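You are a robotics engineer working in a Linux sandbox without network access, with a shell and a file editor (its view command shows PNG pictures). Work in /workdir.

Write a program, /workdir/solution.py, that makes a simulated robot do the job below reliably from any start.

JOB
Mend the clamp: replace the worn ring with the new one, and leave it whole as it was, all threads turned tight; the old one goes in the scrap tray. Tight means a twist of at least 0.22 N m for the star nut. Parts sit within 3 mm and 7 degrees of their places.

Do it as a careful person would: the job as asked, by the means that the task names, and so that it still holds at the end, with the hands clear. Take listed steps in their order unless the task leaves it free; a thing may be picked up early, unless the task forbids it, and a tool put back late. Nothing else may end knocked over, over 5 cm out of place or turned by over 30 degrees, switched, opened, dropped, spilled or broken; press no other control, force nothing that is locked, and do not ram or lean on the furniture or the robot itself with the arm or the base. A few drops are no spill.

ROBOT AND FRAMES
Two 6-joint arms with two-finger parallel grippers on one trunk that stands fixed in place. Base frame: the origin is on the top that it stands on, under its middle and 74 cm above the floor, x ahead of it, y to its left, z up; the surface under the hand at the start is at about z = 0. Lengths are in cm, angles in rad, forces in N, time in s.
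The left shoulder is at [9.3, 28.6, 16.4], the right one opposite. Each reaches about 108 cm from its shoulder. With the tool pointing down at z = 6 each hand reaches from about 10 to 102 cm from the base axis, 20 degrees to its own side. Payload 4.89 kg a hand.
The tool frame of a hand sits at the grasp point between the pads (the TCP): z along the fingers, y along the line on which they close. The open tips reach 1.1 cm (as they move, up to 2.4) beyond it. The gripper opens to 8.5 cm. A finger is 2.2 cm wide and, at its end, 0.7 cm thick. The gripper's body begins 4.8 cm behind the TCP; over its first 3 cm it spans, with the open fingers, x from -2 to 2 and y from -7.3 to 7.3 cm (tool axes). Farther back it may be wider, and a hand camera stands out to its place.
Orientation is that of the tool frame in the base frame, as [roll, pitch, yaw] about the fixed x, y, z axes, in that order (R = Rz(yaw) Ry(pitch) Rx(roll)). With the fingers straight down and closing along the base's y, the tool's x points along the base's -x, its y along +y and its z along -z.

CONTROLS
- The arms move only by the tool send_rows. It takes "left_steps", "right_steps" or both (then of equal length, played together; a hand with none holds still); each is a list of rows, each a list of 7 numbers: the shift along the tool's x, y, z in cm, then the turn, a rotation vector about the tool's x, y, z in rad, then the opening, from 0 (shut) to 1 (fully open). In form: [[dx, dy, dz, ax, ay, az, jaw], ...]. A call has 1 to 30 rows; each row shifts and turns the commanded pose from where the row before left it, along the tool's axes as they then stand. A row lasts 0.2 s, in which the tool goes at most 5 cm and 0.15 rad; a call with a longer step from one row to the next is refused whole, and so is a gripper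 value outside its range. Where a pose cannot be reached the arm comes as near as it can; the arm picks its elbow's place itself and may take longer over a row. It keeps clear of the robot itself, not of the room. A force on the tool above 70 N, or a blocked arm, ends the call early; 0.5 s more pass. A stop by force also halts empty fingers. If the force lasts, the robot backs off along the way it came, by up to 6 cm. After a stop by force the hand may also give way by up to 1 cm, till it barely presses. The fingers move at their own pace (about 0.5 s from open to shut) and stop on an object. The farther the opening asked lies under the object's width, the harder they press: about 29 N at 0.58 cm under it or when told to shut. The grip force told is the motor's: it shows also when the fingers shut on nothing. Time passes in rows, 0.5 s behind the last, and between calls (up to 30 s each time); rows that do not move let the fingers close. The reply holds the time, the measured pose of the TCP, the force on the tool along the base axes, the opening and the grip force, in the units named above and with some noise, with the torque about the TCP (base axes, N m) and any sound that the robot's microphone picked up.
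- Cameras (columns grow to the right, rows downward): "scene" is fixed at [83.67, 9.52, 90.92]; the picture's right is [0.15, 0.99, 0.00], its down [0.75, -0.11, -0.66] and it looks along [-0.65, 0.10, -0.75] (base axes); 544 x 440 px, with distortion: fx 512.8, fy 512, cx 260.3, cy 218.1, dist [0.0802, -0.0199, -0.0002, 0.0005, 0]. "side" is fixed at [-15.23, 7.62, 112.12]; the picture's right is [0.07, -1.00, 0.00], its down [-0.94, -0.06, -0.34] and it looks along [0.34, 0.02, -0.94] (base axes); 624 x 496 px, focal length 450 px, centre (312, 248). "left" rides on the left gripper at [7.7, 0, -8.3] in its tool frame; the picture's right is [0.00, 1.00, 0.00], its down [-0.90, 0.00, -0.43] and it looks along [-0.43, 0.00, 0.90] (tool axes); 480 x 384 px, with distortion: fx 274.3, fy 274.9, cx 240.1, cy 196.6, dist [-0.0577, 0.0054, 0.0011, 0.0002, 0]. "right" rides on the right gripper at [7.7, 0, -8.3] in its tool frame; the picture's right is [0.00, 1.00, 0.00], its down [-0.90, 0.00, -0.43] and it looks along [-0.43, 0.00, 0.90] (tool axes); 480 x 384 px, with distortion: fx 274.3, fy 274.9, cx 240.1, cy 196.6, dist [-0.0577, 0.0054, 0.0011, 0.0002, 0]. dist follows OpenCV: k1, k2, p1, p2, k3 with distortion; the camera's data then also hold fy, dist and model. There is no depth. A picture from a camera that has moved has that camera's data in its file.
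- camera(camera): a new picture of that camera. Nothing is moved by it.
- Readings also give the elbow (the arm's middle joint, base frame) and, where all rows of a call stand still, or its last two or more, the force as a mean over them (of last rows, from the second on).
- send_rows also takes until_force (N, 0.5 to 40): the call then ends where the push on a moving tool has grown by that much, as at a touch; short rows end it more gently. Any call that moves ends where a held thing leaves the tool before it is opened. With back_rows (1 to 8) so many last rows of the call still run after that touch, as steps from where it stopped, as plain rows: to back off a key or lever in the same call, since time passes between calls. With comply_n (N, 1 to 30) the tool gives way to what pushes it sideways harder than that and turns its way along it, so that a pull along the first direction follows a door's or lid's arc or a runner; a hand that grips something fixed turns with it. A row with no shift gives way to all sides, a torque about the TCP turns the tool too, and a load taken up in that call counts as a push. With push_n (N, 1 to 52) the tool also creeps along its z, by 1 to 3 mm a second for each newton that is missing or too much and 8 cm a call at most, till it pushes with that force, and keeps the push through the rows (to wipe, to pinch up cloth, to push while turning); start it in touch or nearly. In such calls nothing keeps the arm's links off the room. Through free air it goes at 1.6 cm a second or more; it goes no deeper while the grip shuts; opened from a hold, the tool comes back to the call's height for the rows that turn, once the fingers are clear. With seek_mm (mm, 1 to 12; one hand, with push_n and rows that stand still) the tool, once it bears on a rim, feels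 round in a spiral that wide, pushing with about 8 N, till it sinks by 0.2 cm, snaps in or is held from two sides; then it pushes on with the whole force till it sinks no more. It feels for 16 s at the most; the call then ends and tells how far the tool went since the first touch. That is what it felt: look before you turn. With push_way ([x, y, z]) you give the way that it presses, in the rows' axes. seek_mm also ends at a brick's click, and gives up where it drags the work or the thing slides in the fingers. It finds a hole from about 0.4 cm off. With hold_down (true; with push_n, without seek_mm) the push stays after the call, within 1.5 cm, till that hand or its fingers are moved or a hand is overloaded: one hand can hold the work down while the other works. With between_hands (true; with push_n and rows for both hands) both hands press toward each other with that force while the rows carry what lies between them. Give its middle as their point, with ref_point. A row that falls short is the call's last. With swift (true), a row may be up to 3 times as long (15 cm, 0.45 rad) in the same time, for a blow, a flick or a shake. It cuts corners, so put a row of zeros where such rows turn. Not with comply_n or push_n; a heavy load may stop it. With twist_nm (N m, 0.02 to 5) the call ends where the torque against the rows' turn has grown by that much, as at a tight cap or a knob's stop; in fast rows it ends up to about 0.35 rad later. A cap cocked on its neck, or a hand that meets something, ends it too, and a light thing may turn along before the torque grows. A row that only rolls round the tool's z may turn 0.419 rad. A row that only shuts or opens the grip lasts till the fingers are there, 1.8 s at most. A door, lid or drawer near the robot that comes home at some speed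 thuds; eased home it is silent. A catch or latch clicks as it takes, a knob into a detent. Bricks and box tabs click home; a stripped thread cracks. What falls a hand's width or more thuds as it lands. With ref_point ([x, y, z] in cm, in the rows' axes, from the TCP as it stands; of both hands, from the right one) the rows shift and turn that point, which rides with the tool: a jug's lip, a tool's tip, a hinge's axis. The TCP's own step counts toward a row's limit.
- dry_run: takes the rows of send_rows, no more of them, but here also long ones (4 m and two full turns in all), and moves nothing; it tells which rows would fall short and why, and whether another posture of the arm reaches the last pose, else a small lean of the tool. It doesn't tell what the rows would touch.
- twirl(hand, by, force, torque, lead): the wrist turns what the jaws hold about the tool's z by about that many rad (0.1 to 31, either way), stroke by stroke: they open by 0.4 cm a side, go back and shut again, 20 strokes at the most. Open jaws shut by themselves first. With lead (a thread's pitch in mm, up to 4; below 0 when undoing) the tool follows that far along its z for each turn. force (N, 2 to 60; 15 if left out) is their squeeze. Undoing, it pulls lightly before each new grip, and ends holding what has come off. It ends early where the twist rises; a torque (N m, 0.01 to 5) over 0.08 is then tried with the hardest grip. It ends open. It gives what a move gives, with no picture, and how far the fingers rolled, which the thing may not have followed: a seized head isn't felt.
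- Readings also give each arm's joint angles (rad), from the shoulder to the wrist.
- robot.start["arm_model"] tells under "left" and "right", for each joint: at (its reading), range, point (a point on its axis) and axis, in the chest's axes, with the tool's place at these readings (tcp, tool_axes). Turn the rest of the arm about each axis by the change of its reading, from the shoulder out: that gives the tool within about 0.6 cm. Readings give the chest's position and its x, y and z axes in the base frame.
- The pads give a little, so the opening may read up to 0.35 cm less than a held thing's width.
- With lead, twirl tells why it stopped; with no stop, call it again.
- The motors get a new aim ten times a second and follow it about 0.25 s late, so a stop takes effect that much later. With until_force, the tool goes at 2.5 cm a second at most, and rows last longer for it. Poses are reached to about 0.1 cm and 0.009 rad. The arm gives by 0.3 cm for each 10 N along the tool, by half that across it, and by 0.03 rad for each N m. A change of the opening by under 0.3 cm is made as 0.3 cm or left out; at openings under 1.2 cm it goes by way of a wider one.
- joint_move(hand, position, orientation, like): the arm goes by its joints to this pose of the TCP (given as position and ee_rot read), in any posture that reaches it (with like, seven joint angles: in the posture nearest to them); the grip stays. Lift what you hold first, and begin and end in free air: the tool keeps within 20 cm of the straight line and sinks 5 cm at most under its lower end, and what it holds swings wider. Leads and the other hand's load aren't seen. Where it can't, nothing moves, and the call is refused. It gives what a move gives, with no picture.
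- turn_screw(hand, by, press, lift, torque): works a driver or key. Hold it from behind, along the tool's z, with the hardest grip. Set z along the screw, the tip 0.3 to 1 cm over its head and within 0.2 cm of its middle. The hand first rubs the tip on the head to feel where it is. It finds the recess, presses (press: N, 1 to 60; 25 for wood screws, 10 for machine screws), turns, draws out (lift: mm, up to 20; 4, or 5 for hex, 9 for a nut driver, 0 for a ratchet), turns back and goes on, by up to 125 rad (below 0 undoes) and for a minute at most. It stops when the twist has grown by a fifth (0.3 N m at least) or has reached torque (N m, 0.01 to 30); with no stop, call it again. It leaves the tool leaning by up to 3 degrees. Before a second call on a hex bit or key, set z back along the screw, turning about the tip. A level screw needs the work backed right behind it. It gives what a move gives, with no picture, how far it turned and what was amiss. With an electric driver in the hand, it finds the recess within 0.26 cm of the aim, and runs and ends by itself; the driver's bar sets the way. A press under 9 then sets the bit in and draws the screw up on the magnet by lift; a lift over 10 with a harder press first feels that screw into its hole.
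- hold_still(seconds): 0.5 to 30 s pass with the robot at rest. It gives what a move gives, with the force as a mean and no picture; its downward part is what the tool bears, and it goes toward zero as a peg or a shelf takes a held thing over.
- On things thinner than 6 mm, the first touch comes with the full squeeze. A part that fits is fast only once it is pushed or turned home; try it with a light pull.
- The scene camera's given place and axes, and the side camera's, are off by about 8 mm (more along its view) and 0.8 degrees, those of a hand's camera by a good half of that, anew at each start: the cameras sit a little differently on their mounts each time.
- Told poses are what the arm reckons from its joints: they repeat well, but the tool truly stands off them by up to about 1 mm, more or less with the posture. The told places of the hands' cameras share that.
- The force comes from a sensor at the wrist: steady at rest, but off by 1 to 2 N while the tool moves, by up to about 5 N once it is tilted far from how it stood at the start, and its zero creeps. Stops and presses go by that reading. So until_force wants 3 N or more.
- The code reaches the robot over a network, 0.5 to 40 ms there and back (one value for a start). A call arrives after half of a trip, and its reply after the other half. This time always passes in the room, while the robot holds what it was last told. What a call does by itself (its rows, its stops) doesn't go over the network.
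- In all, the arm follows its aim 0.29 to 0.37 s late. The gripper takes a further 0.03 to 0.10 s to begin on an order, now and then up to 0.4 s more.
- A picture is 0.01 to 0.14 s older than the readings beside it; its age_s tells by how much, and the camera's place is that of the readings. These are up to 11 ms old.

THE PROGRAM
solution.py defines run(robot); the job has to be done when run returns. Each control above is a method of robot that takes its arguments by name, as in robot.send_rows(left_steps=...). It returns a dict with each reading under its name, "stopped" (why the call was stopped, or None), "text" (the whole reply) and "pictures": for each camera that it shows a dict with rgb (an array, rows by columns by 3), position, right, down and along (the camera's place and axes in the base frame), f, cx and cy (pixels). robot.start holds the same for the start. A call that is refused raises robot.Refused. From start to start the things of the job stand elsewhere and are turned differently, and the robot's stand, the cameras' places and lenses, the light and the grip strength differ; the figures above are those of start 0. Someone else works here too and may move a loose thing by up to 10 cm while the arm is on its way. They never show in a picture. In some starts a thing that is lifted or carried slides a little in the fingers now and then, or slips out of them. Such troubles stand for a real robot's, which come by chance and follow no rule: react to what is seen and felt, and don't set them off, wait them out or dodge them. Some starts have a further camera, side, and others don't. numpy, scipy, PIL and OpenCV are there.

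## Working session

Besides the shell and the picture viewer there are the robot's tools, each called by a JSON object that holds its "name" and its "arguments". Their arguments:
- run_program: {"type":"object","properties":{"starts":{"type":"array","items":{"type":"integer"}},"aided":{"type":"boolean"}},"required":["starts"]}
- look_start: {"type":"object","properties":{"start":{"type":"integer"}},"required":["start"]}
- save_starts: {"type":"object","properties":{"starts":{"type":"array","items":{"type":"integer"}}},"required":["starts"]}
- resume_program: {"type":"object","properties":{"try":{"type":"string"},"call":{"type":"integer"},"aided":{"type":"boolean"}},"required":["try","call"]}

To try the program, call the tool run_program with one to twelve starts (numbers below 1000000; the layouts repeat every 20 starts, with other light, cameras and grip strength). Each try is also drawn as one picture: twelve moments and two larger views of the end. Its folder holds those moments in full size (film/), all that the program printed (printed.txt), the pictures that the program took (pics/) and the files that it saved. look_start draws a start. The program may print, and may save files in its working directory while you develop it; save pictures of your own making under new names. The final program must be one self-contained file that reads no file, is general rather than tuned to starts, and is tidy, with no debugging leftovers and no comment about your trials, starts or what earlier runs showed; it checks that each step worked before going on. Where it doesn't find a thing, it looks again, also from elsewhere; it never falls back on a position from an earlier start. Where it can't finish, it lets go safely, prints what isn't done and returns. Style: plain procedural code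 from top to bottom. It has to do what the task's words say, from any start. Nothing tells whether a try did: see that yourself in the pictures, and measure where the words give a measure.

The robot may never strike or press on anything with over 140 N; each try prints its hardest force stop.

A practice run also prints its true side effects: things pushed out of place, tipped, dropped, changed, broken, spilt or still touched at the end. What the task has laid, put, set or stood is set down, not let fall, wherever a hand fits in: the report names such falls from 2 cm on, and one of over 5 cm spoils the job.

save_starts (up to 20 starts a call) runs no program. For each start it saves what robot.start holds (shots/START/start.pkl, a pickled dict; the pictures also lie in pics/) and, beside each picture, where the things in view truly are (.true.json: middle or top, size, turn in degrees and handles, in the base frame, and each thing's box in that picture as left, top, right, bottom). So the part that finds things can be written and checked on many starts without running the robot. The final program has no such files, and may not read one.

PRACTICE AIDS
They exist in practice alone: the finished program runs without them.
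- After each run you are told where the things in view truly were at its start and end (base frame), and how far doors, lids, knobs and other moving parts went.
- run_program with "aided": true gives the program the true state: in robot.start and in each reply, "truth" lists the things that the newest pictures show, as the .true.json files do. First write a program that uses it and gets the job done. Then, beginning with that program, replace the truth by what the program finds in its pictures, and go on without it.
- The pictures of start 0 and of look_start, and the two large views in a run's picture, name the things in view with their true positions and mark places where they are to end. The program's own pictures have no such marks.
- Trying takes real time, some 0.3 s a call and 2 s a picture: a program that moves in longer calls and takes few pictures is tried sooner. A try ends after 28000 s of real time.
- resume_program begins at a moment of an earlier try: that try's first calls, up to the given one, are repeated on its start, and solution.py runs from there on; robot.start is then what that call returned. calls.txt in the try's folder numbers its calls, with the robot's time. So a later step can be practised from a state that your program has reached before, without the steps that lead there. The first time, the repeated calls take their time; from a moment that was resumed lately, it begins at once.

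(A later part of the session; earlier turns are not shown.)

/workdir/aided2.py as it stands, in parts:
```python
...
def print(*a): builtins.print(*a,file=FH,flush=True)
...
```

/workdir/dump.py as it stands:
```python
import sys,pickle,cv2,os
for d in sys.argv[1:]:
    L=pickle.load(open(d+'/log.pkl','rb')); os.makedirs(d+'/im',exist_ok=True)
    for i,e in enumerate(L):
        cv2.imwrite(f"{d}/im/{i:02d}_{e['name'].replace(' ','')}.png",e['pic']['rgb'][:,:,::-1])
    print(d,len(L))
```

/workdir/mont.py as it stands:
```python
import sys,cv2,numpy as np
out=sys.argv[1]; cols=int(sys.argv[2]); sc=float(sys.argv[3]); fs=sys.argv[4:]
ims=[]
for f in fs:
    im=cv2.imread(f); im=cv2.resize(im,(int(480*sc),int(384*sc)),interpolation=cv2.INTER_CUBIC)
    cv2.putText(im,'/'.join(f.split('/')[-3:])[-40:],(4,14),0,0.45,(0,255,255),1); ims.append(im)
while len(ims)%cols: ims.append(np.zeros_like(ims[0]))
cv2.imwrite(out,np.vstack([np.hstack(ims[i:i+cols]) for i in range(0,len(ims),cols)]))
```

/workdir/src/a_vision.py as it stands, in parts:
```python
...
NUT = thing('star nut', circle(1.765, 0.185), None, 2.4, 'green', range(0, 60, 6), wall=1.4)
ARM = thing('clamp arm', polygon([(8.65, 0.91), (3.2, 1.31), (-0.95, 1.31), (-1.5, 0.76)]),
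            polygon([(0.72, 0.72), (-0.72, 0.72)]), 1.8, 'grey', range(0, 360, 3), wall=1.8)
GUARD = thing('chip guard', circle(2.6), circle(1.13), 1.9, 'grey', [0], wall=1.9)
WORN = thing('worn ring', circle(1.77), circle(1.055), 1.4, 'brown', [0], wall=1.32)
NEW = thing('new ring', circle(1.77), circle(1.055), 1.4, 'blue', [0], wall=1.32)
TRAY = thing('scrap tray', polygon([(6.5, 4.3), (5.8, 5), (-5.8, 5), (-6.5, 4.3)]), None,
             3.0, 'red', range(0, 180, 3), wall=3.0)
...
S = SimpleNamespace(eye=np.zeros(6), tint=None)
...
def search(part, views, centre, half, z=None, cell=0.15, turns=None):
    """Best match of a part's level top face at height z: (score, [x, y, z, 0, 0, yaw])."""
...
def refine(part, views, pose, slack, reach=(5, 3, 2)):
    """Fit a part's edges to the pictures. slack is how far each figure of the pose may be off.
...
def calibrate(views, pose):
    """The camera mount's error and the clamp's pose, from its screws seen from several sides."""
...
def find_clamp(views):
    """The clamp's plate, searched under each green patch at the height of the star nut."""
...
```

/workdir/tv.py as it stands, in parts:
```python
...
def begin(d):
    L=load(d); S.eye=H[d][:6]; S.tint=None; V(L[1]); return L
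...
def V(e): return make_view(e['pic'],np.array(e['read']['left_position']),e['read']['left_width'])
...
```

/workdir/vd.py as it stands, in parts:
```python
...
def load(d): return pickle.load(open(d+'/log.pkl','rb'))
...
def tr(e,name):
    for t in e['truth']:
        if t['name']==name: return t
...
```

View /workdir/start0/pics/000_scene.png

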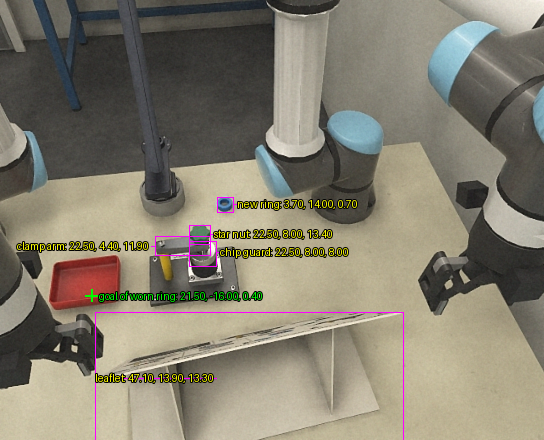

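View /workdir/start0/pics/000_side.png

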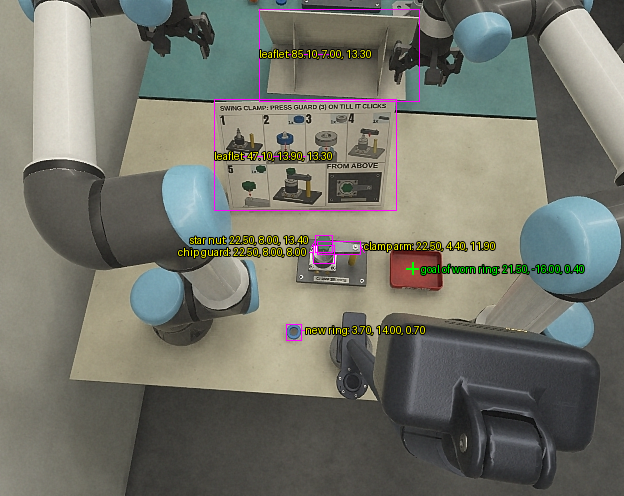

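```bash
cd /workdir && cat runs/016_start22/log.txt | cut -c1-200 | head -130; python3 dump.py runs/016_start22; ls runs/016_start22/im | tr '\n' ' '
```

```text
spots [array([16.,  3.]), array([27., 15.]), array([38., 14.]), array([16., 14.])]
go t 1.8 [58.53, 33.55, 37.98] F [-0.2, -0.2, -0.2] w 8.5 g 0.1  | 
go t 5.1 [30.05, 7.88, 36.05] F [0.3, -0.3, 0.3] w 8.5 g 0.0  | 
RIGHT [54.0, -13.99, 51.94] [0.284, 0.218, 0.0, 0.867, 1.087, 1.571, 0.286]
go t 10.5 [22.1, -4.02, 36.09] F [0.1, -0.1, 0.0] w 8.5 g 0.0  | 
go t 12.6 [23.98, 15.96, 35.98] F [0.1, -0.7, 0.4] w 8.5 g 0.0  | 
go t 14.6 [27.55, 2.99, 26.01] F [0.4, 0.2, 0.3] w 8.5 g 0.0  | 
go t 15.9 [27.48, 3.02, 19.06] F [0.4, -0.1, 0.2] w 8.5 g 0.0  | 
go t 18.6 [27.48, 3.01, 19.01] F [0.4, -0.3, 0.3] w 8.5 g 0.0  | 
go t 24.0 [27.48, 2.96, 18.97] F [-0.2, 0.1, 0.4] w 8.5 g 0.0  | 
go t 26.9 [27.46, 2.95, 18.96] F [0.1, 0.0, 0.1] w 8.5 g 0.0  | 
go t 29.9 [27.44, 2.95, 19.07] F [0.4, 0.0, 0.4] w 5.66 g 0.1  | 
go t 32.2 [27.5, 2.97, 14.96] F [0.3, 0.3, 0.0] w 5.66 g 0.2  | 
twirl t 102.3 [27.49, 3.04, 15.36] F [0.1, 0.4, -0.7] w 5.5 g 0.1  | fingers rolled: -16.057 / strokes: 6
go t 103.2 [27.49, 3.04, 15.35] F [-0.2, 0.5, 0.1] w 5.5 g 0.1  | 
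twirl t 167.4 [27.48, 3.03, 15.62] F [0.5, 0.1, 0.0] w 5.5 g 0.0  | fingers rolled: -12.566 / strokes: 5
go t 168.3 [27.47, 3.04, 15.62] F [0.3, 0.2, 0.0] w 5.5 g 0.0  | 
twirl t 215.7 [27.47, 2.99, 16.36] F [0.1, 0.0, -0.1] w 3.71 g 27.4  | fingers rolled: -9.425 / strokes: 4 / stopped: it has come off its thread and is still hel
go t 217.0 [27.46, 3.01, 18.52] F [0.2, -0.3, -0.7] w 3.71 g 28.4 IN star nut [ 0.03 -0.03  1.72] yaw 180 tilt 0 | 
go t 217.9 [27.47, 3.0, 18.51] F [0.0, -0.3, -0.5] w 3.71 g 27.9 IN star nut [ 0.02 -0.02  1.71] yaw 180 tilt 0 | 
go t 224.0 [26.97, 14.96, 17.44] F [-0.1, -0.5, -0.6] w 3.71 g 28.1 IN star nut [0.05 0.02 1.74] yaw 180 tilt 1 | 
go t 225.8 [26.95, 14.99, 4.1] F [-0.1, -0.2, 0.1] w 3.71 g 27.9 IN star nut [0.02 0.04 1.8 ] yaw 180 tilt 1 | 
go t 227.6 [27.0, 14.95, 2.95] F [0.2, -0.4, 0.9] w 3.71 g 27.6 IN star nut [ 0.06 -0.01  1.75] yaw 180 tilt 1 | stopped in row 7 (left hand): the force on the tool changed by as much as was asked; th
go t 228.5 [27.01, 14.96, 2.95] F [0.3, -0.4, 0.2] w 6.08 g 0.0  | 
go t 229.6 [27.03, 15.07, 7.5] F [0.0, 0.0, -0.2] w 6.08 g 0.0  | 
go t 231.1 [27.07, 15.05, 17.99] F [0.0, 0.1, 0.2] w 6.08 g 0.0  | 
go t 232.8 [27.49, 0.53, 18.06] F [0.5, 0.1, 0.0] w 4.95 g 0.2  | 
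go t 235.6 [27.5, 0.54, 12.93] F [0.1, -0.1, -0.2] w 4.95 g 0.0  | 
go t 236.9 [27.49, 0.55, 12.93] F [0.1, 0.1, 0.3] w 2.61 g 28.0  | 
go t 239.6 [27.49, 0.55, 17.49] F [0.4, 0.0, -3.9] w 2.61 g 28.0 IN clamp arm [-1.15  0.01  1.09] yaw 0 tilt 1 | 
go t 240.6 [27.49, 0.54, 17.48] F [0.4, 0.2, -3.8] w 2.61 g 28.1 IN clamp arm [-1.14  0.01  1.08] yaw 0 tilt 1 | 
go t 242.1 [16.02, 3.05, 17.56] F [0.2, 0.3, -3.3] w 2.61 g 28.2 IN clamp arm [-1.15 -0.02  1.06] yaw 0 tilt 1 | 
go t 243.8 [15.98, 2.96, 3.87] F [0.2, 0.0, -3.4] w 2.61 g 27.7 IN clamp arm [-1.06  0.02  1.07] yaw 0 tilt 1 | 
go t 245.7 [15.96, 2.98, 2.63] F [0.5, 0.1, -3.1] w 2.61 g 27.7 IN clamp arm [-1.08  0.04  1.03] yaw 0 tilt 1 | stopped in row 7 (left hand): the force on the tool changed by as much as was asked; the
go t 247.3 [15.96, 2.98, 2.63] F [0.6, 0.2, -0.4] w 5.03 g 0.0  | 
go t 248.4 [16.0, 3.04, 7.52] F [0.1, 0.4, -0.3] w 5.03 g 0.1  | 
go t 249.9 [16.0, 3.04, 18.03] F [-0.3, 0.1, -0.4] w 5.03 g 0.1  | 
go t 251.4 [27.48, 3.04, 18.07] F [0.3, 0.1, -0.3] w 7.37 g 0.1  | 
go t 255.6 [27.52, 2.97, 9.37] F [-0.1, 0.2, 0.1] w 7.37 g 0.1  | 
go t 257.6 [27.5, 2.95, 9.38] F [0.0, 0.3, 0.2] w 5.23 g 27.6  | 
go t 258.7 [27.5, 2.95, 9.38] F [0.6, -0.5, -5.9] w 5.23 g 27.8 IN chip guard [ 0.06 -0.01  1.38] yaw 0 tilt 0 | 
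go t 259.9 [27.5, 2.95, 9.83] F [0.2, 0.2, -0.4] w 5.23 g 27.5 IN chip guard [ 0.06 -0.01  1.43] yaw 0 tilt 0 | heard: pop
go t 262.2 [27.46, 2.96, 17.48] F [0.5, -0.2, -0.6] w 5.23 g 28.1 IN chip guard [0.05 0.03 1.48] yaw 0 tilt 0 | 
go t 263.1 [27.46, 2.96, 17.47] F [0.5, -0.2, -0.9] w 5.23 g 27.9 IN chip guard [0.05 0.03 1.47] yaw 0 tilt 0 | 
go t 265.0 [37.98, 13.98, 17.39] F [0.2, 0.3, -0.4] w 5.23 g 27.8 IN chip guard [0.03 0.02 1.39] yaw 0 tilt 0 | 
go t 266.7 [38.02, 13.88, 3.61] F [-0.2, 0.2, -0.8] w 5.23 g 27.1 IN chip guard [ 0.03 -0.03  1.41] yaw 0 tilt 0 | 
go t 268.6 [37.98, 13.96, 2.39] F [0.5, -0.2, 0.6] w 5.23 g 28.2 IN chip guard [0.05 0.02 1.39] yaw 0 tilt 0 | stopped in row 7 (left hand): the force on the tool changed by as much as was asked; the 
go t 269.5 [37.98, 13.97, 2.38] F [0.1, 0.1, 0.2] w 7.37 g 0.0  | 
go t 270.6 [38.03, 14.01, 7.45] F [0.1, 0.2, -0.5] w 7.37 g 0.1  | 
go t 272.1 [38.03, 14.04, 18.0] F [0.6, -0.1, -0.4] w 7.37 g 0.1  | 
go t 274.1 [27.52, 3.0, 18.03] F [0.3, 0.4, 0.1] w 6.04 g 0.0  | 
go t 278.0 [27.56, 2.96, 9.87] F [-0.4, 0.1, -0.4] w 6.04 g 0.1  | 
go t 279.8 [27.56, 2.95, 9.86] F [0.1, 0.0, -0.3] w 3.59 g 28.2  | 
go t 282.2 [27.53, 2.93, 17.48] F [0.3, 0.3, -0.7] w 3.59 g 27.2 IN worn ring [ 0.08 -0.03  2.18] yaw 0 tilt 0 | 
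every row is in reach
go t 283.1 [27.52, 2.93, 17.47] F [0.3, 0.3, -0.7] w 3.59 g 27.3 IN worn ring [ 0.08 -0.02  2.17] yaw 0 tilt 0 | 
go t 285.4 [27.6, -18.98, 17.48] F [-0.1, 0.7, -0.5] w 3.59 g 27.9 IN worn ring [0.09 0.   2.18] yaw 0 tilt 0 | 
go t 287.1 [27.53, -18.91, 4.41] F [0.4, -0.4, 0.1] w 3.59 g 27.8 IN worn ring [ 0.12 -0.03  2.21] yaw 0 tilt 0 | 
go t 289.0 [27.57, -18.93, 3.26] F [0.8, -0.3, 1.1] w 3.59 g 27.6 IN worn ring [0.04 0.03 2.16] yaw 0 tilt 0 | stopped in row 7 (left hand): the force on the tool changed by as much as was asked; the 
go t 289.9 [27.57, -18.92, 3.25] F [0.7, 0.0, 0.1] w 4.99 g 0.0  | 
go t 291.0 [27.48, -19.02, 7.48] F [0.3, -0.4, -0.5] w 4.99 g 0.0  | 
go t 292.5 [27.43, -18.95, 18.04] F [0.2, -0.1, -0.4] w 4.99 g 0.1  | 
PICK {'name': 'new ring', 'centre': [34.4, 29.4, 0.7], 'size': [3.6, 3.6, 1.4], 'yaw': 90.0, 'tilt': 0, 'foot_top_z': [0.0, 1.4]}
go t 293.4 [27.43, -18.96, 18.05] F [0.4, -0.2, -0.5] w 4.99 g 0.1  | 
go t 297.5 [34.43, 29.32, 18.01] F [0.3, -0.3, -0.2] w 6.01 g 0.2  | 
go t 299.1 [34.46, 29.36, 7.77] F [0.2, -0.1, 0.4] w 6.01 g 0.0  | 
go t 301.8 [34.38, 29.38, 2.76] F [-0.1, -0.1, -0.1] w 6.01 g 0.1  | 
go t 303.1 [34.37, 29.38, 2.76] F [-0.5, 0.2, 0.3] w 3.59 g 27.3  | 
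go t 304.8 [34.47, 29.34, 17.55] F [0.4, -0.2, -0.7] w 3.55 g 28.0 IN new ring [-0.04  0.03  1.95] yaw 171 tilt 0 | 
go t 307.5 [27.49, 2.96, 17.96] F [0.6, 0.5, -0.8] w 3.55 g 27.3 IN new ring [0.04 0.01 1.96] yaw 171 tilt 0 | 
go t 308.5 [27.47, 2.97, 16.84] F [0.3, 0.2, 0.0] w 3.55 g 27.4 IN new ring [0.03 0.03 1.94] yaw 171 tilt 0 | 
go t 314.4 [27.49, 2.95, 9.72] F [0.5, 0.1, 0.8] w 3.55 g 28.0 IN new ring [-0.05  0.01  2.02] yaw 171 tilt 0 | stopped in row 26 (left hand): the force on the tool changed by as much as was asked; th
go t 315.5 [27.49, 2.95, 9.72] F [0.3, -0.1, 0.1] w 6.04 g 0.0  | 
go t 317.8 [27.48, 2.96, 17.52] F [0.2, 0.2, -0.7] w 6.04 g 0.0  | 
PICK {'name': 'chip guard', 'centre': [38.0, 14.0, 1.0], 'size': [5.2, 5.2, 1.9], 'yaw': -90.0, 'tilt': 0, 'foot_top_z': [0.0, 1.9]}
go t 318.8 [27.49, 2.96, 17.94] F [-0.1, -0.1, -0.6] w 6.04 g 0.0  | 
go t 320.7 [38.07, 13.91, 17.99] F [-0.4, 0.0, 0.0] w 7.37 g 0.0  | 
go t 322.2 [38.05, 14.04, 7.41] F [0.0, -0.4, -0.1] w 7.37 g 0.1  | 
go t 324.9 [38.04, 14.0, 2.4] F [0.1, 0.1, -0.2] w 7.37 g 0.2  | 
go t 326.8 [38.04, 14.0, 2.38] F [0.3, -0.1, 0.0] w 5.23 g 27.6  | 
go t 328.6 [38.0, 14.01, 17.46] F [-0.2, 0.2, -0.8] w 5.23 g 27.4 IN chip guard [-0.01 -0.01  1.46] yaw 0 tilt 0 | 
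go t 330.6 [27.47, 3.04, 18.04] F [0.4, -0.2, -0.3] w 5.23 g 27.3 IN chip guard [-0.04  0.03  1.44] yaw 0 tilt 0 | 
go t 331.5 [27.46, 3.06, 16.81] F [-0.1, -0.3, -0.7] w 5.23 g 28.1 IN chip guard [0.04 0.03 1.41] yaw 0 tilt 0 | 
go t 337.6 [27.49, 3.01, 9.53] F [0.3, -0.3, 1.0] w 5.23 g 27.7 IN chip guard [-0.01  0.    1.43] yaw 0 tilt 0 | stopped in row 27 (left hand): the force on the tool changed by as much as was asked; t
go t 338.5 [27.49, 3.01, 9.53] F [0.0, -0.1, -0.1] w 7.37 g 0.1  | 
go t 340.8 [27.49, 3.1, 17.52] F [0.0, 0.0, -0.6] w 7.37 g 0.2  | 
go t 341.9 [27.49, 3.06, 12.99] F [0.0, 0.4, -0.1] w 2.81 g 0.0  | 
go t 343.9 [27.52, 3.05, 11.42] F [0.2, 0.1, 0.7] w 2.81 g 0.1  | stopped in row 8 (left hand): the force on the tool changed by as much as was asked; the c
go t 346.1 [27.56, 3.02, 11.28] F [0.0, 3.9, 21.3] w 2.89 g 1.4  | heard: snap
go t 347.6 [27.43, 3.03, 11.19] F [0.2, 0.5, -0.4] w 3.98 g 0.0  | 
go t 349.0 [27.47, 3.06, 18.02] F [0.5, -0.3, -0.7] w 3.98 g 0.1  | 
PICK {'name': 'clamp arm', 'centre': [16.0, 1.9, 1.5], 'size': [10.1, 2.6, 3.0], 'yaw': -90.0, 'tilt': 0, 'foot_top_z': [0.0, 3.0]}
go t 349.9 [27.46, 3.06, 18.0] F [0.3, -0.2, -0.7] w 3.98 g 0.0  | 
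go t 351.4 [16.0, 2.92, 18.0] F [0.3, -0.1, 0.1] w 4.95 g 0.0  | 
go t 352.9 [15.97, 2.93, 7.59] F [0.3, -0.3, 0.2] w 4.95 g 0.1  | 
go t 355.6 [16.07, 2.96, 2.61] F [-0.3, -0.3, -0.1] w 4.95 g 0.2  | 
go t 357.5 [16.06, 2.96, 2.6] F [-0.6, -0.1, 0.2] w 2.61 g 27.5  | 
go t 359.2 [15.96, 3.05, 17.48] F [-0.1, 0.2, -3.7] w 2.61 g 27.7 IN clamp arm [-1.15  0.04  1.08] yaw 0 tilt 0 | 
go t 360.7 [27.49, 0.56, 18.03] F [0.1, 0.2, -3.1] w 2.61 g 27.8 IN clamp arm [-1.16  0.01  1.13] yaw 0 tilt 0 | 
go t 361.6 [27.5, 0.55, 16.88] F [0.0, 0.0, -2.7] w 2.61 g 27.7 IN clamp arm [-1.05  0.    1.08] yaw 0 tilt 0 | 
go t 365.3 [27.52, 0.55, 13.01] F [0.0, -0.3, -3.0] w 2.61 g 27.9 IN clamp arm [-1.15 -0.02  1.11] yaw 0 tilt 0 | stopped in row 15 (left hand): the force on the tool changed by as much as was asked; 
go t 366.9 [27.52, 0.55, 13.01] F [-0.2, 0.1, -0.2] w 5.03 g 0.0  | 
go t 368.6 [27.49, 0.57, 17.53] F [0.0, 0.4, -0.3] w 5.03 g 0.2  | 
PICK {'name': 'star nut', 'centre': [27.0, 15.0, 1.2], 'size': [3.7, 3.7, 2.4], 'yaw': 90.0, 'tilt': 0, 'foot_top_z': [0.0, 2.4]}
go t 369.6 [27.52, 0.58, 17.98] F [-0.2, 0.4, -0.2] w 5.03 g 0.0  | 
go t 371.2 [26.95, 15.07, 17.99] F [-0.1, -0.1, -0.2] w 6.04 g 0.1  | 
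go t 372.8 [27.02, 15.01, 7.89] F [0.2, -0.1, -0.2] w 6.04 g 0.1  | 
go t 375.5 [26.98, 14.97, 2.92] F [0.1, -0.2, -0.2] w 6.04 g 0.0  | 
go t 376.6 [27.0, 14.96, 2.93] F [-0.2, 0.3, 0.3] w 3.71 g 27.5  | 
go t 378.4 [26.92, 15.04, 17.48] F [0.0, 0.0, -0.7] w 3.71 g 28.1 IN star nut [-0.03  0.07  1.68] yaw 180 tilt 1 | 
go t 380.1 [27.46, 2.99, 18.03] F [0.2, 0.1, -0.3] w 3.71 g 27.9 IN star nut [0.02 0.03 1.73] yaw 180 tilt 1 | 
go t 381.0 [27.49, 3.0, 16.82] F [0.2, 0.0, -0.2] w 3.71 g 27.7 IN star nut [0.01 0.   1.72] yaw 180 tilt 1 | 
go t 382.7 [27.49, 3.0, 15.87] F [1.4, -0.3, 0.0] w 3.71 g 28.4 IN star nut [0.01 0.   1.77] yaw 180 tilt 0 | stopped in row 6 (left hand): the force on the tool changed by as much as was asked; the c
seek t 387.1 [27.49, 3.01, 15.87] F [1.0, -1.2, 0.6] w 3.71 g 28.5 IN star nut [0.01 0.   1.77] yaw 180 tilt 0 | stopped in row 1 (left hand): it sank and bears again, or is held from two sides; the c
twirl t 404.3 [27.46, 2.96, 15.78] F [-0.1, 0.1, 0.3] w 5.5 g 0.1  | fingers rolled: 3.002 / strokes: 3
go t 405.4 [27.44, 2.97, 19.04] F [-0.2, -0.1, -0.5] w 5.5 g 0.1  | 
runs/016_start22 46
00_survey0.png 01_survey1.png 02_survey2.png 03_cal0.png 04_cal1.png 05_cal2.png 06_cal3.png 07_cal4.png 08_held_starnut.png 09_put_starnut.png 10_bare_arm.png 11_ref_arm.png 12_held_clamparm.png 13_put_clamparm.png 14_bare_guard.png 15_ref_guard.png 16_held_chipguard.png 17_put_chipguard.png 18_bare_worn.png 19_ref_worn.png 20_held_wornring.png 21_put_wornring.png 22_far_newring.png 23_near_newring.png 24_open_newring.png 25_over_newring.png 26_in_newring.png 27_done_newring.png 28_far_chipguard.png 29_near_chipguard.png 30_open_chipguard.png 31_over_chipguard.png 32_in_chipguard.png 33_done_chipguard.png 34_far_clamparm.png 35_near_clamparm.png 36_open_clamparm.png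 37_over_clamparm.png 38_in_clamparm.png 39_done_clamparm.png 40_far_starnut.png 41_near_starnut.png 42_open_starnut.png 43_over_starnut.png 44_in_starnut.png 45_end.png 
```

```bash
cd /workdir && python3 mont.py v/a.png 6 0.62 runs/016_start22/im/{00,03,04,06,08,09,10,11,12,13,14,15,16,17,18,19,20,21,22,23,24,25,26,27,31,33,37,39,43,45}_*.png
```

```text
(no output)
```

View /workdir/v/a.png

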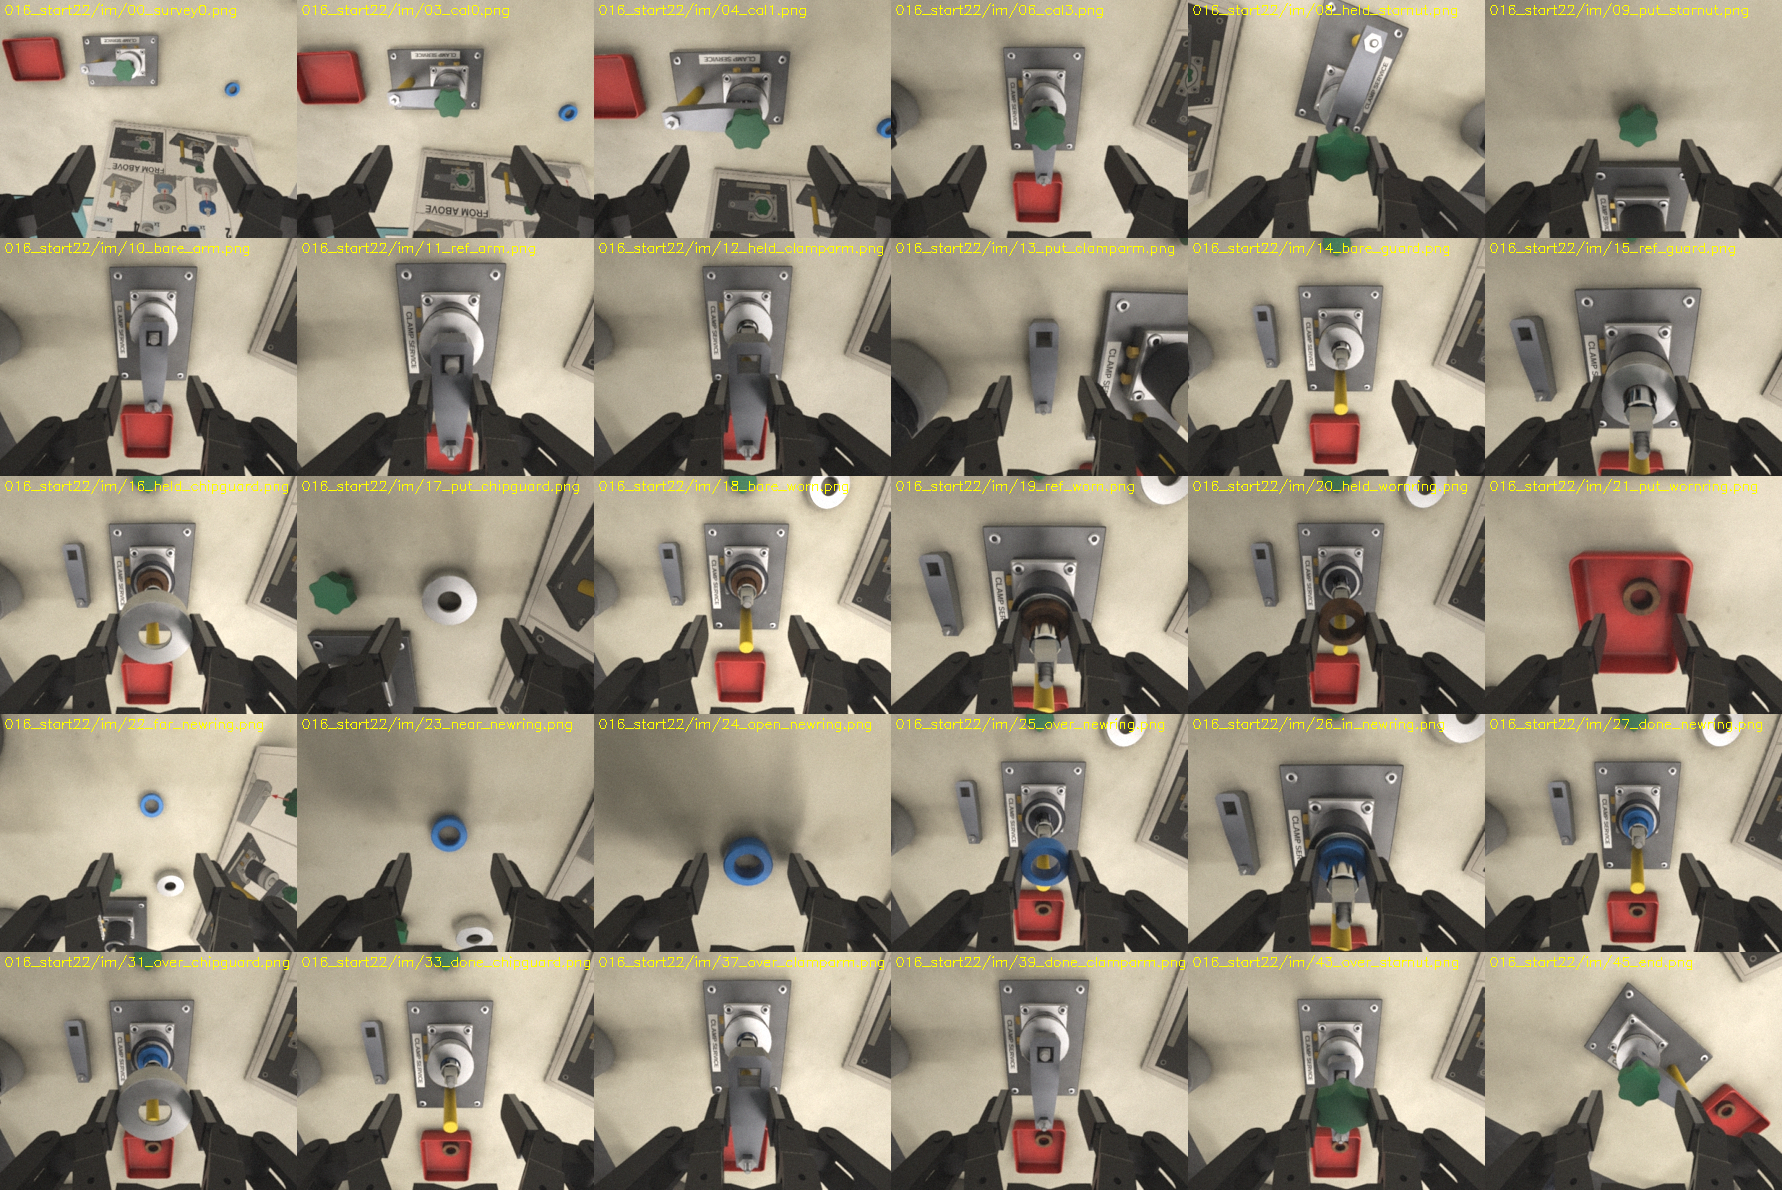

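```bash
cd /workdir && grep -h -A3 "^seek.*nut" runs/014_start1/log.txt | cut -c1-260; tail -8 runs/014_start1/log.txt | cut -c1-260; ls runs/014_start1 | head -20; tail -5 runs/014_start1/calls.txt | cut -c1-250
cat > t6.py <<'E'
from tv import *
for p,s in ((NUT,14.6),(ARM,12.2),(GUARD,8.9),(WORN,8.4),(NEW,8.4)): p.seat=s
def on_clamp(part,view,c):
    turns=c[5]+np.radians([-4,0,4]) if part is ARM else None
    score,pose=max((search(part,[view],c,0.3,z=part.seat+up,cell=0.1,turns=turns) for up in np.arange(0,4.6,0.5)),key=lambda f:f[0])
    share,pose2=refine(part,[view],np.r_[c[:2],pose[2:]],[.03,.03,.5,.02,.02,.05])
    return score,share,pose[2]-part.seat,pose2[2]-part.seat
R={}
for d in H:
    if '015' in d: continue
    L=begin(d); vs=[V(e) for e in L[:8]]; p=find_clamp(vs[:3]); S.eye,c=calibrate(vs[3:],p)
    for e in L:
        for n,parts in {'cal3':[NUT],'end':[NUT],'bare_arm':[NUT,ARM],'bare_guard':[ARM,GUARD],'bare_worn':[GUARD,WORN],'done_new ring':[NEW,GUARD,WORN],'done_chip guard':[GUARD,ARM,NEW],'done_clamp arm':[ARM,NUT]}.items():
            if e['name']==n:
                for p in parts: R.setdefault((n,p.name),[]).append(on_clamp(p,V(e),c))
        if e['name']=='put_worn ring':
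            t=tr(e,'worn ring'); s,x=search(WORN,[V(e)],np.array(t['centre']),4,z=1.8); s2,x2=search(TRAY,[V(e)],np.array(t['centre']),4)
            R.setdefault(('tray',''),[]).append([s,np.linalg.norm(x[:2]-t['centre'][:2]),s2,0])
for k,v in R.items():
    v=np.array(v); print(k,len(v),'min',v.min(0),'max',v.max(0),'mean',v.mean(0))
E
time python3 t6.py
```

```text
calls.txt
film
film.png
im
log.pkl
pics
printed.txt
solution.py
160 373.4 s send_rows
161 373.4 s camera
162 390.1 s twirl
163 391.1 s send_rows
164 391.2 s camera
('cal3', 'star nut') 16 min [ 0.69  0.73  0.   -0.13] max [0.86 0.92 0.   0.07] mean [ 0.75  0.83  0.   -0.  ]
('bare_arm', 'star nut') 16 min [ 0.    0.06  0.   -0.35] max [0.   0.25 4.5  4.46] mean [0.   0.15 0.28 0.19]
('bare_arm', 'clamp arm') 16 min [ 0.68  0.74  0.   -0.13] max [0.78 0.87 0.   0.07] mean [ 0.74  0.82  0.   -0.02]
('bare_guard', 'clamp arm') 16 min [ 0.09  0.14  0.   -0.22] max [0.17 0.23 2.5  2.47] mean [0.12 0.19 0.44 0.39]
('bare_guard', 'chip guard') 16 min [ 0.69  0.75  0.   -0.16] max [0.8  0.87 0.5  0.09] mean [ 0.77  0.81  0.03 -0.03]
('bare_worn', 'chip guard') 16 min [ 0.39  0.25  0.   -0.41] max [0.47 0.48 0.5  0.43] mean [ 0.43  0.36  0.22 -0.1 ]
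('bare_worn', 'worn ring') 16 min [ 0.46  0.52  0.   -0.39] max [ 0.59  0.68  0.   -0.08] mean [ 0.53  0.59  0.   -0.23]
('tray', '') 16 min [0.87 0.   0.57 0.  ] max [0.93 0.21 0.95 0.  ] mean [0.91 0.02 0.62 0.  ]
('done_new ring', 'new ring') 15 min [ 0.53  0.47  0.   -0.47] max [0.64 0.66 0.5  0.01] mean [ 0.58  0.57  0.27 -0.18]
('done_new ring', 'chip guard') 15 min [ 0.38  0.23  0.   -0.51] max [0.47 0.48 1.   1.25] mean [0.42 0.38 0.3  0.03]
('done_new ring', 'worn ring') 15 min [0.   0.26 2.   1.83] max [0.01 0.43 3.   2.88] mean [0.   0.33 2.4  2.31]
('done_chip guard', 'chip guard') 16 min [ 0.68  0.68  0.   -0.02] max [0.8  0.87 0.5  0.19] mean [0.76 0.8  0.12 0.12]
('done_chip guard', 'clamp arm') 16 min [ 0.09  0.16  0.   -0.11] max [0.15 0.29 3.   3.08] mean [0.12 0.22 1.88 1.77]
('done_chip guard', 'new ring') 16 min [ 0.    0.21  0.   -0.17] max [0.01 0.39 2.   1.98] mean [0.   0.31 0.22 0.46]
('done_clamp arm', 'clamp arm') 16 min [ 0.53  0.72  0.   -0.12] max [0.77 0.88 0.   0.1 ] mean [ 0.71  0.81  0.   -0.02]
('done_clamp arm', 'star nut') 16 min [ 0.    0.1   0.   -0.27] max [0.   0.25 4.5  4.45] mean [0.   0.15 0.28 0.22]
('end', 'star nut') 16 min [0.77 0.7  0.5  0.65] max [0.85 0.93 1.   0.77] mean [0.82 0.81 0.53 0.7 ]grep: runs/014_start1/log.txt: No such file or directory
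tail: cannot open 'runs/014_start1/log.txt' for reading: No such file or directory

real	0m59.936s
user	0m59.582s
sys	0m0.328s
```

```bash
cd /workdir && python3 -c "
import pickle
st=pickle.load(open('shots/0/start.pkl','rb')); print(st['arm_model']['left']); print([k for k in st])
for s in range(20):
    st=pickle.load(open(f'shots/{s}/start.pkl','rb')); print(s,st['left_position'],st['right_position'],st['arm_model']['left']['point'][0],st['chest position'],list(st['pictures']))
"; grep -h "twirl\|seek" runs/01[0-3]_start0/printed.txt | cut -c1-330 | tail -22; ls runs/014_start1/pics | head -5; head -3 runs/014_start1/calls.txt
```

```text
{'at': [-0.2412, -0.03211, 0.0, 1.5509, 1.51756, 1.57097, -0.24086], 'range': [[-2.96706, 2.96706], [-1.65806, 1.95477], [0.0, 0.0], [0.03491, 2.86234], [-1.15192, 4.76475], [-2.96706, 2.96706], [-3.05433, 3.05433]], 'point': [[6.0, 42.0, 0.0], [9.3, 28.6, 0.0], [9.3, 28.6, 0.0], [4.84, 40.99, 42.48], [42.86, 50.34, 44.52], [45.89, 38.01, 44.52], [55.59, 40.4, 34.51]], 'axis': [[0.0, 0.0, -1.0], [-0.2388, 0.9711, 0.0], [0.0, 0.0, 0.0], [-0.2388, 0.9711, 0.0], [0.2388, -0.9711, 0.0], [0.9711, 0.2388, -0.0012], [0.0012, 0.0002, 1.0]], 'slides': [False, False, False, False, False, False, False], 'tcp': [55.57, 40.39, 20.3], 'tool_axes': [[-1.0, -0.0002, 0.0012], [-0.0002, 1.0, -0.0002], [-0.0012, -0.0002, -1.0]]}
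['stopped', 'text', 'clock', 'left_position', 'left_ee_rot', 'left_force', 'left_torque', 'left_width', 'left_grip_force', 'left_joint angles', 'left_elbow', 'right_position', 'right_ee_rot', 'right_force', 'right_torque', 'right_width', 'right_grip_force', 'right_joint angles', 'right_elbow', 'chest position', 'chest axes', 'pictures', 'arm_model']
0 [55.56, 40.39, 36.7] [55.03, -10.75, 32.68] [6.0, 42.0, 0.0] [0.0, -0.01, 16.4] ['scene', 'right', 'left', 'side']
1 [55.98, 3.52, 36.34] [44.84, -40.52, 35.05] [6.0, 42.0, 0.0] [-0.01, 0.02, 16.4] ['scene', 'right', 'left', 'side']
2 [46.99, 30.71, 42.05] [46.37, -10.2, 36.36] [6.0, 42.0, 0.0] [0.0, -0.01, 16.41] ['scene', 'right', 'left', 'side']
3 [50.78, 42.29, 35.46] [47.37, -2.9, 41.15] [6.0, 42.0, 0.0] [-0.02, -0.01, 16.4] ['scene', 'right', 'left', 'side']
4 [52.47, 19.78, 35.75] [44.78, -15.85, 42.73] [6.0, 42.0, 0.0] [0.0, 0.01, 16.39] ['scene', 'right', 'left', 'side']
5 [59.53, 19.62, 33.62] [47.91, -29.04, 33.95] [6.0, 42.0, 0.0] [-0.0, 0.0, 16.41] ['scene', 'right', 'left', 'side']
6 [49.47, 42.37, 36.14] [56.03, -4.0, 36.93] [6.0, 42.0, 0.0] [-0.0, 0.01, 16.39] ['scene', 'right', 'left', 'side']
7 [53.96, 15.4, 33.87] [47.72, -36.04, 37.77] [6.0, 42.0, 0.0] [-0.01, -0.0, 16.39] ['scene', 'right', 'left', 'side']
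8 [45.57, 32.76, 36.13] [58.44, -20.12, 33.82] [6.0, 42.0, 0.0] [0.0, 0.02, 16.39] ['scene', 'right', 'left', 'side']
9 [51.1, 23.28, 39.65] [51.57, -22.11, 38.0] [6.0, 42.0, 0.0] [-0.0, 0.01, 16.4] ['scene', 'right', 'left', 'side']
10 [40.92, 44.32, 42.62] [38.69, 2.35, 38.36] [6.0, 42.0, 0.0] [0.01, -0.0, 16.41] ['scene', 'right', 'left', 'side']
11 [50.55, 24.26, 36.03] [53.19, -17.79, 34.01] [6.0, 42.0, 0.0] [-0.01, 0.0, 16.38] ['scene', 'right', 'left', 'side']
12 [53.95, 34.76, 40.85] [46.29, -10.74, 36.79] [6.0, 42.0, 0.0] [0.01, 0.01, 16.38] ['scene', 'right', 'left', 'side']
13 [52.95, 49.54, 32.53] [56.1, -1.2, 36.09] [6.0, 42.0, 0.0] [0.0, 0.02, 16.4] ['scene', 'right', 'left', 'side']
14 [63.97, 47.0, 33.42] [46.57, -9.33, 37.55] [6.0, 42.0, 0.0] [-0.0, 0.0, 16.41] ['scene', 'right', 'left', 'side']
15 [42.59, 42.11, 40.7] [46.92, -6.94, 42.31] [6.0, 42.0, 0.0] [0.01, -0.0, 16.4] ['scene', 'right', 'left', 'side']
16 [55.52, 29.14, 33.05] [53.39, -17.23, 38.78] [6.0, 42.0, 0.0] [0.0, 0.0, 16.42] ['scene', 'right', 'left', 'side']
17 [55.95, 3.25, 37.99] [58.03, -52.05, 36.88] [6.0, 42.0, 0.0] [-0.0, -0.01, 16.41] ['scene', 'right', 'left', 'side']
18 [59.94, 47.91, 33.05] [46.11, -11.22, 37.14] [6.0, 42.0, 0.0] [0.0, -0.0, 16.4] ['scene', 'right', 'left', 'side']
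19 [51.2, 22.91, 37.43] [54.51, -13.12, 36.1] [6.0, 42.0, 0.0] [0.0, 0.01, 16.4] ['scene', 'right', 'left', 'side']
seek t 572.1 p [22.5, 8.02, 15.75] F [0.6, 0.9, 0.3] T [0.02, -0.22, 0.04] w 3.72 g 28.8 | stopped in row 1 (left hand): it sank and bears again, or is held from two sides; the commanded pose is now the measured one
twirl t 580.3 p [22.44, 8.03, 15.67] F [-0.4, -0.3, -0.1] T [0.06, -0.04, 0.01] w 5.48 g 0.0 | fingers rolled: 3.002 / strokes: 2
twirl t 644.6 p [22.44, 8.01, 15.42] F [0.0, 0.7, 0.0] T [-0.07, -0.01, 0.01] w 5.48 g 0.0 | fingers rolled: 14.992 / strokes: 6
twirl t 707.6 p [22.45, 8.03, 15.14] F [-0.3, 0.4, -0.9] T [-0.04, -0.04, 0.02] w 5.48 g 0.1 | fingers rolled: 14.992 / strokes: 6
twirl t 734.8 p [22.47, 8.04, 15.07] F [-0.1, 1.2, -0.3] T [-0.16, 0.0, 0.0] w 5.44 g 0.0 | fingers rolled: 3.927 / strokes: 4 / stopped: the twist at the wrist rose to the torque asked for
000_left.json
000_left.png
000_right.json
000_right.png
000_scene.json
1 1.2 s send_rows
2 3.7 s send_rows
3 3.7 s camera
```

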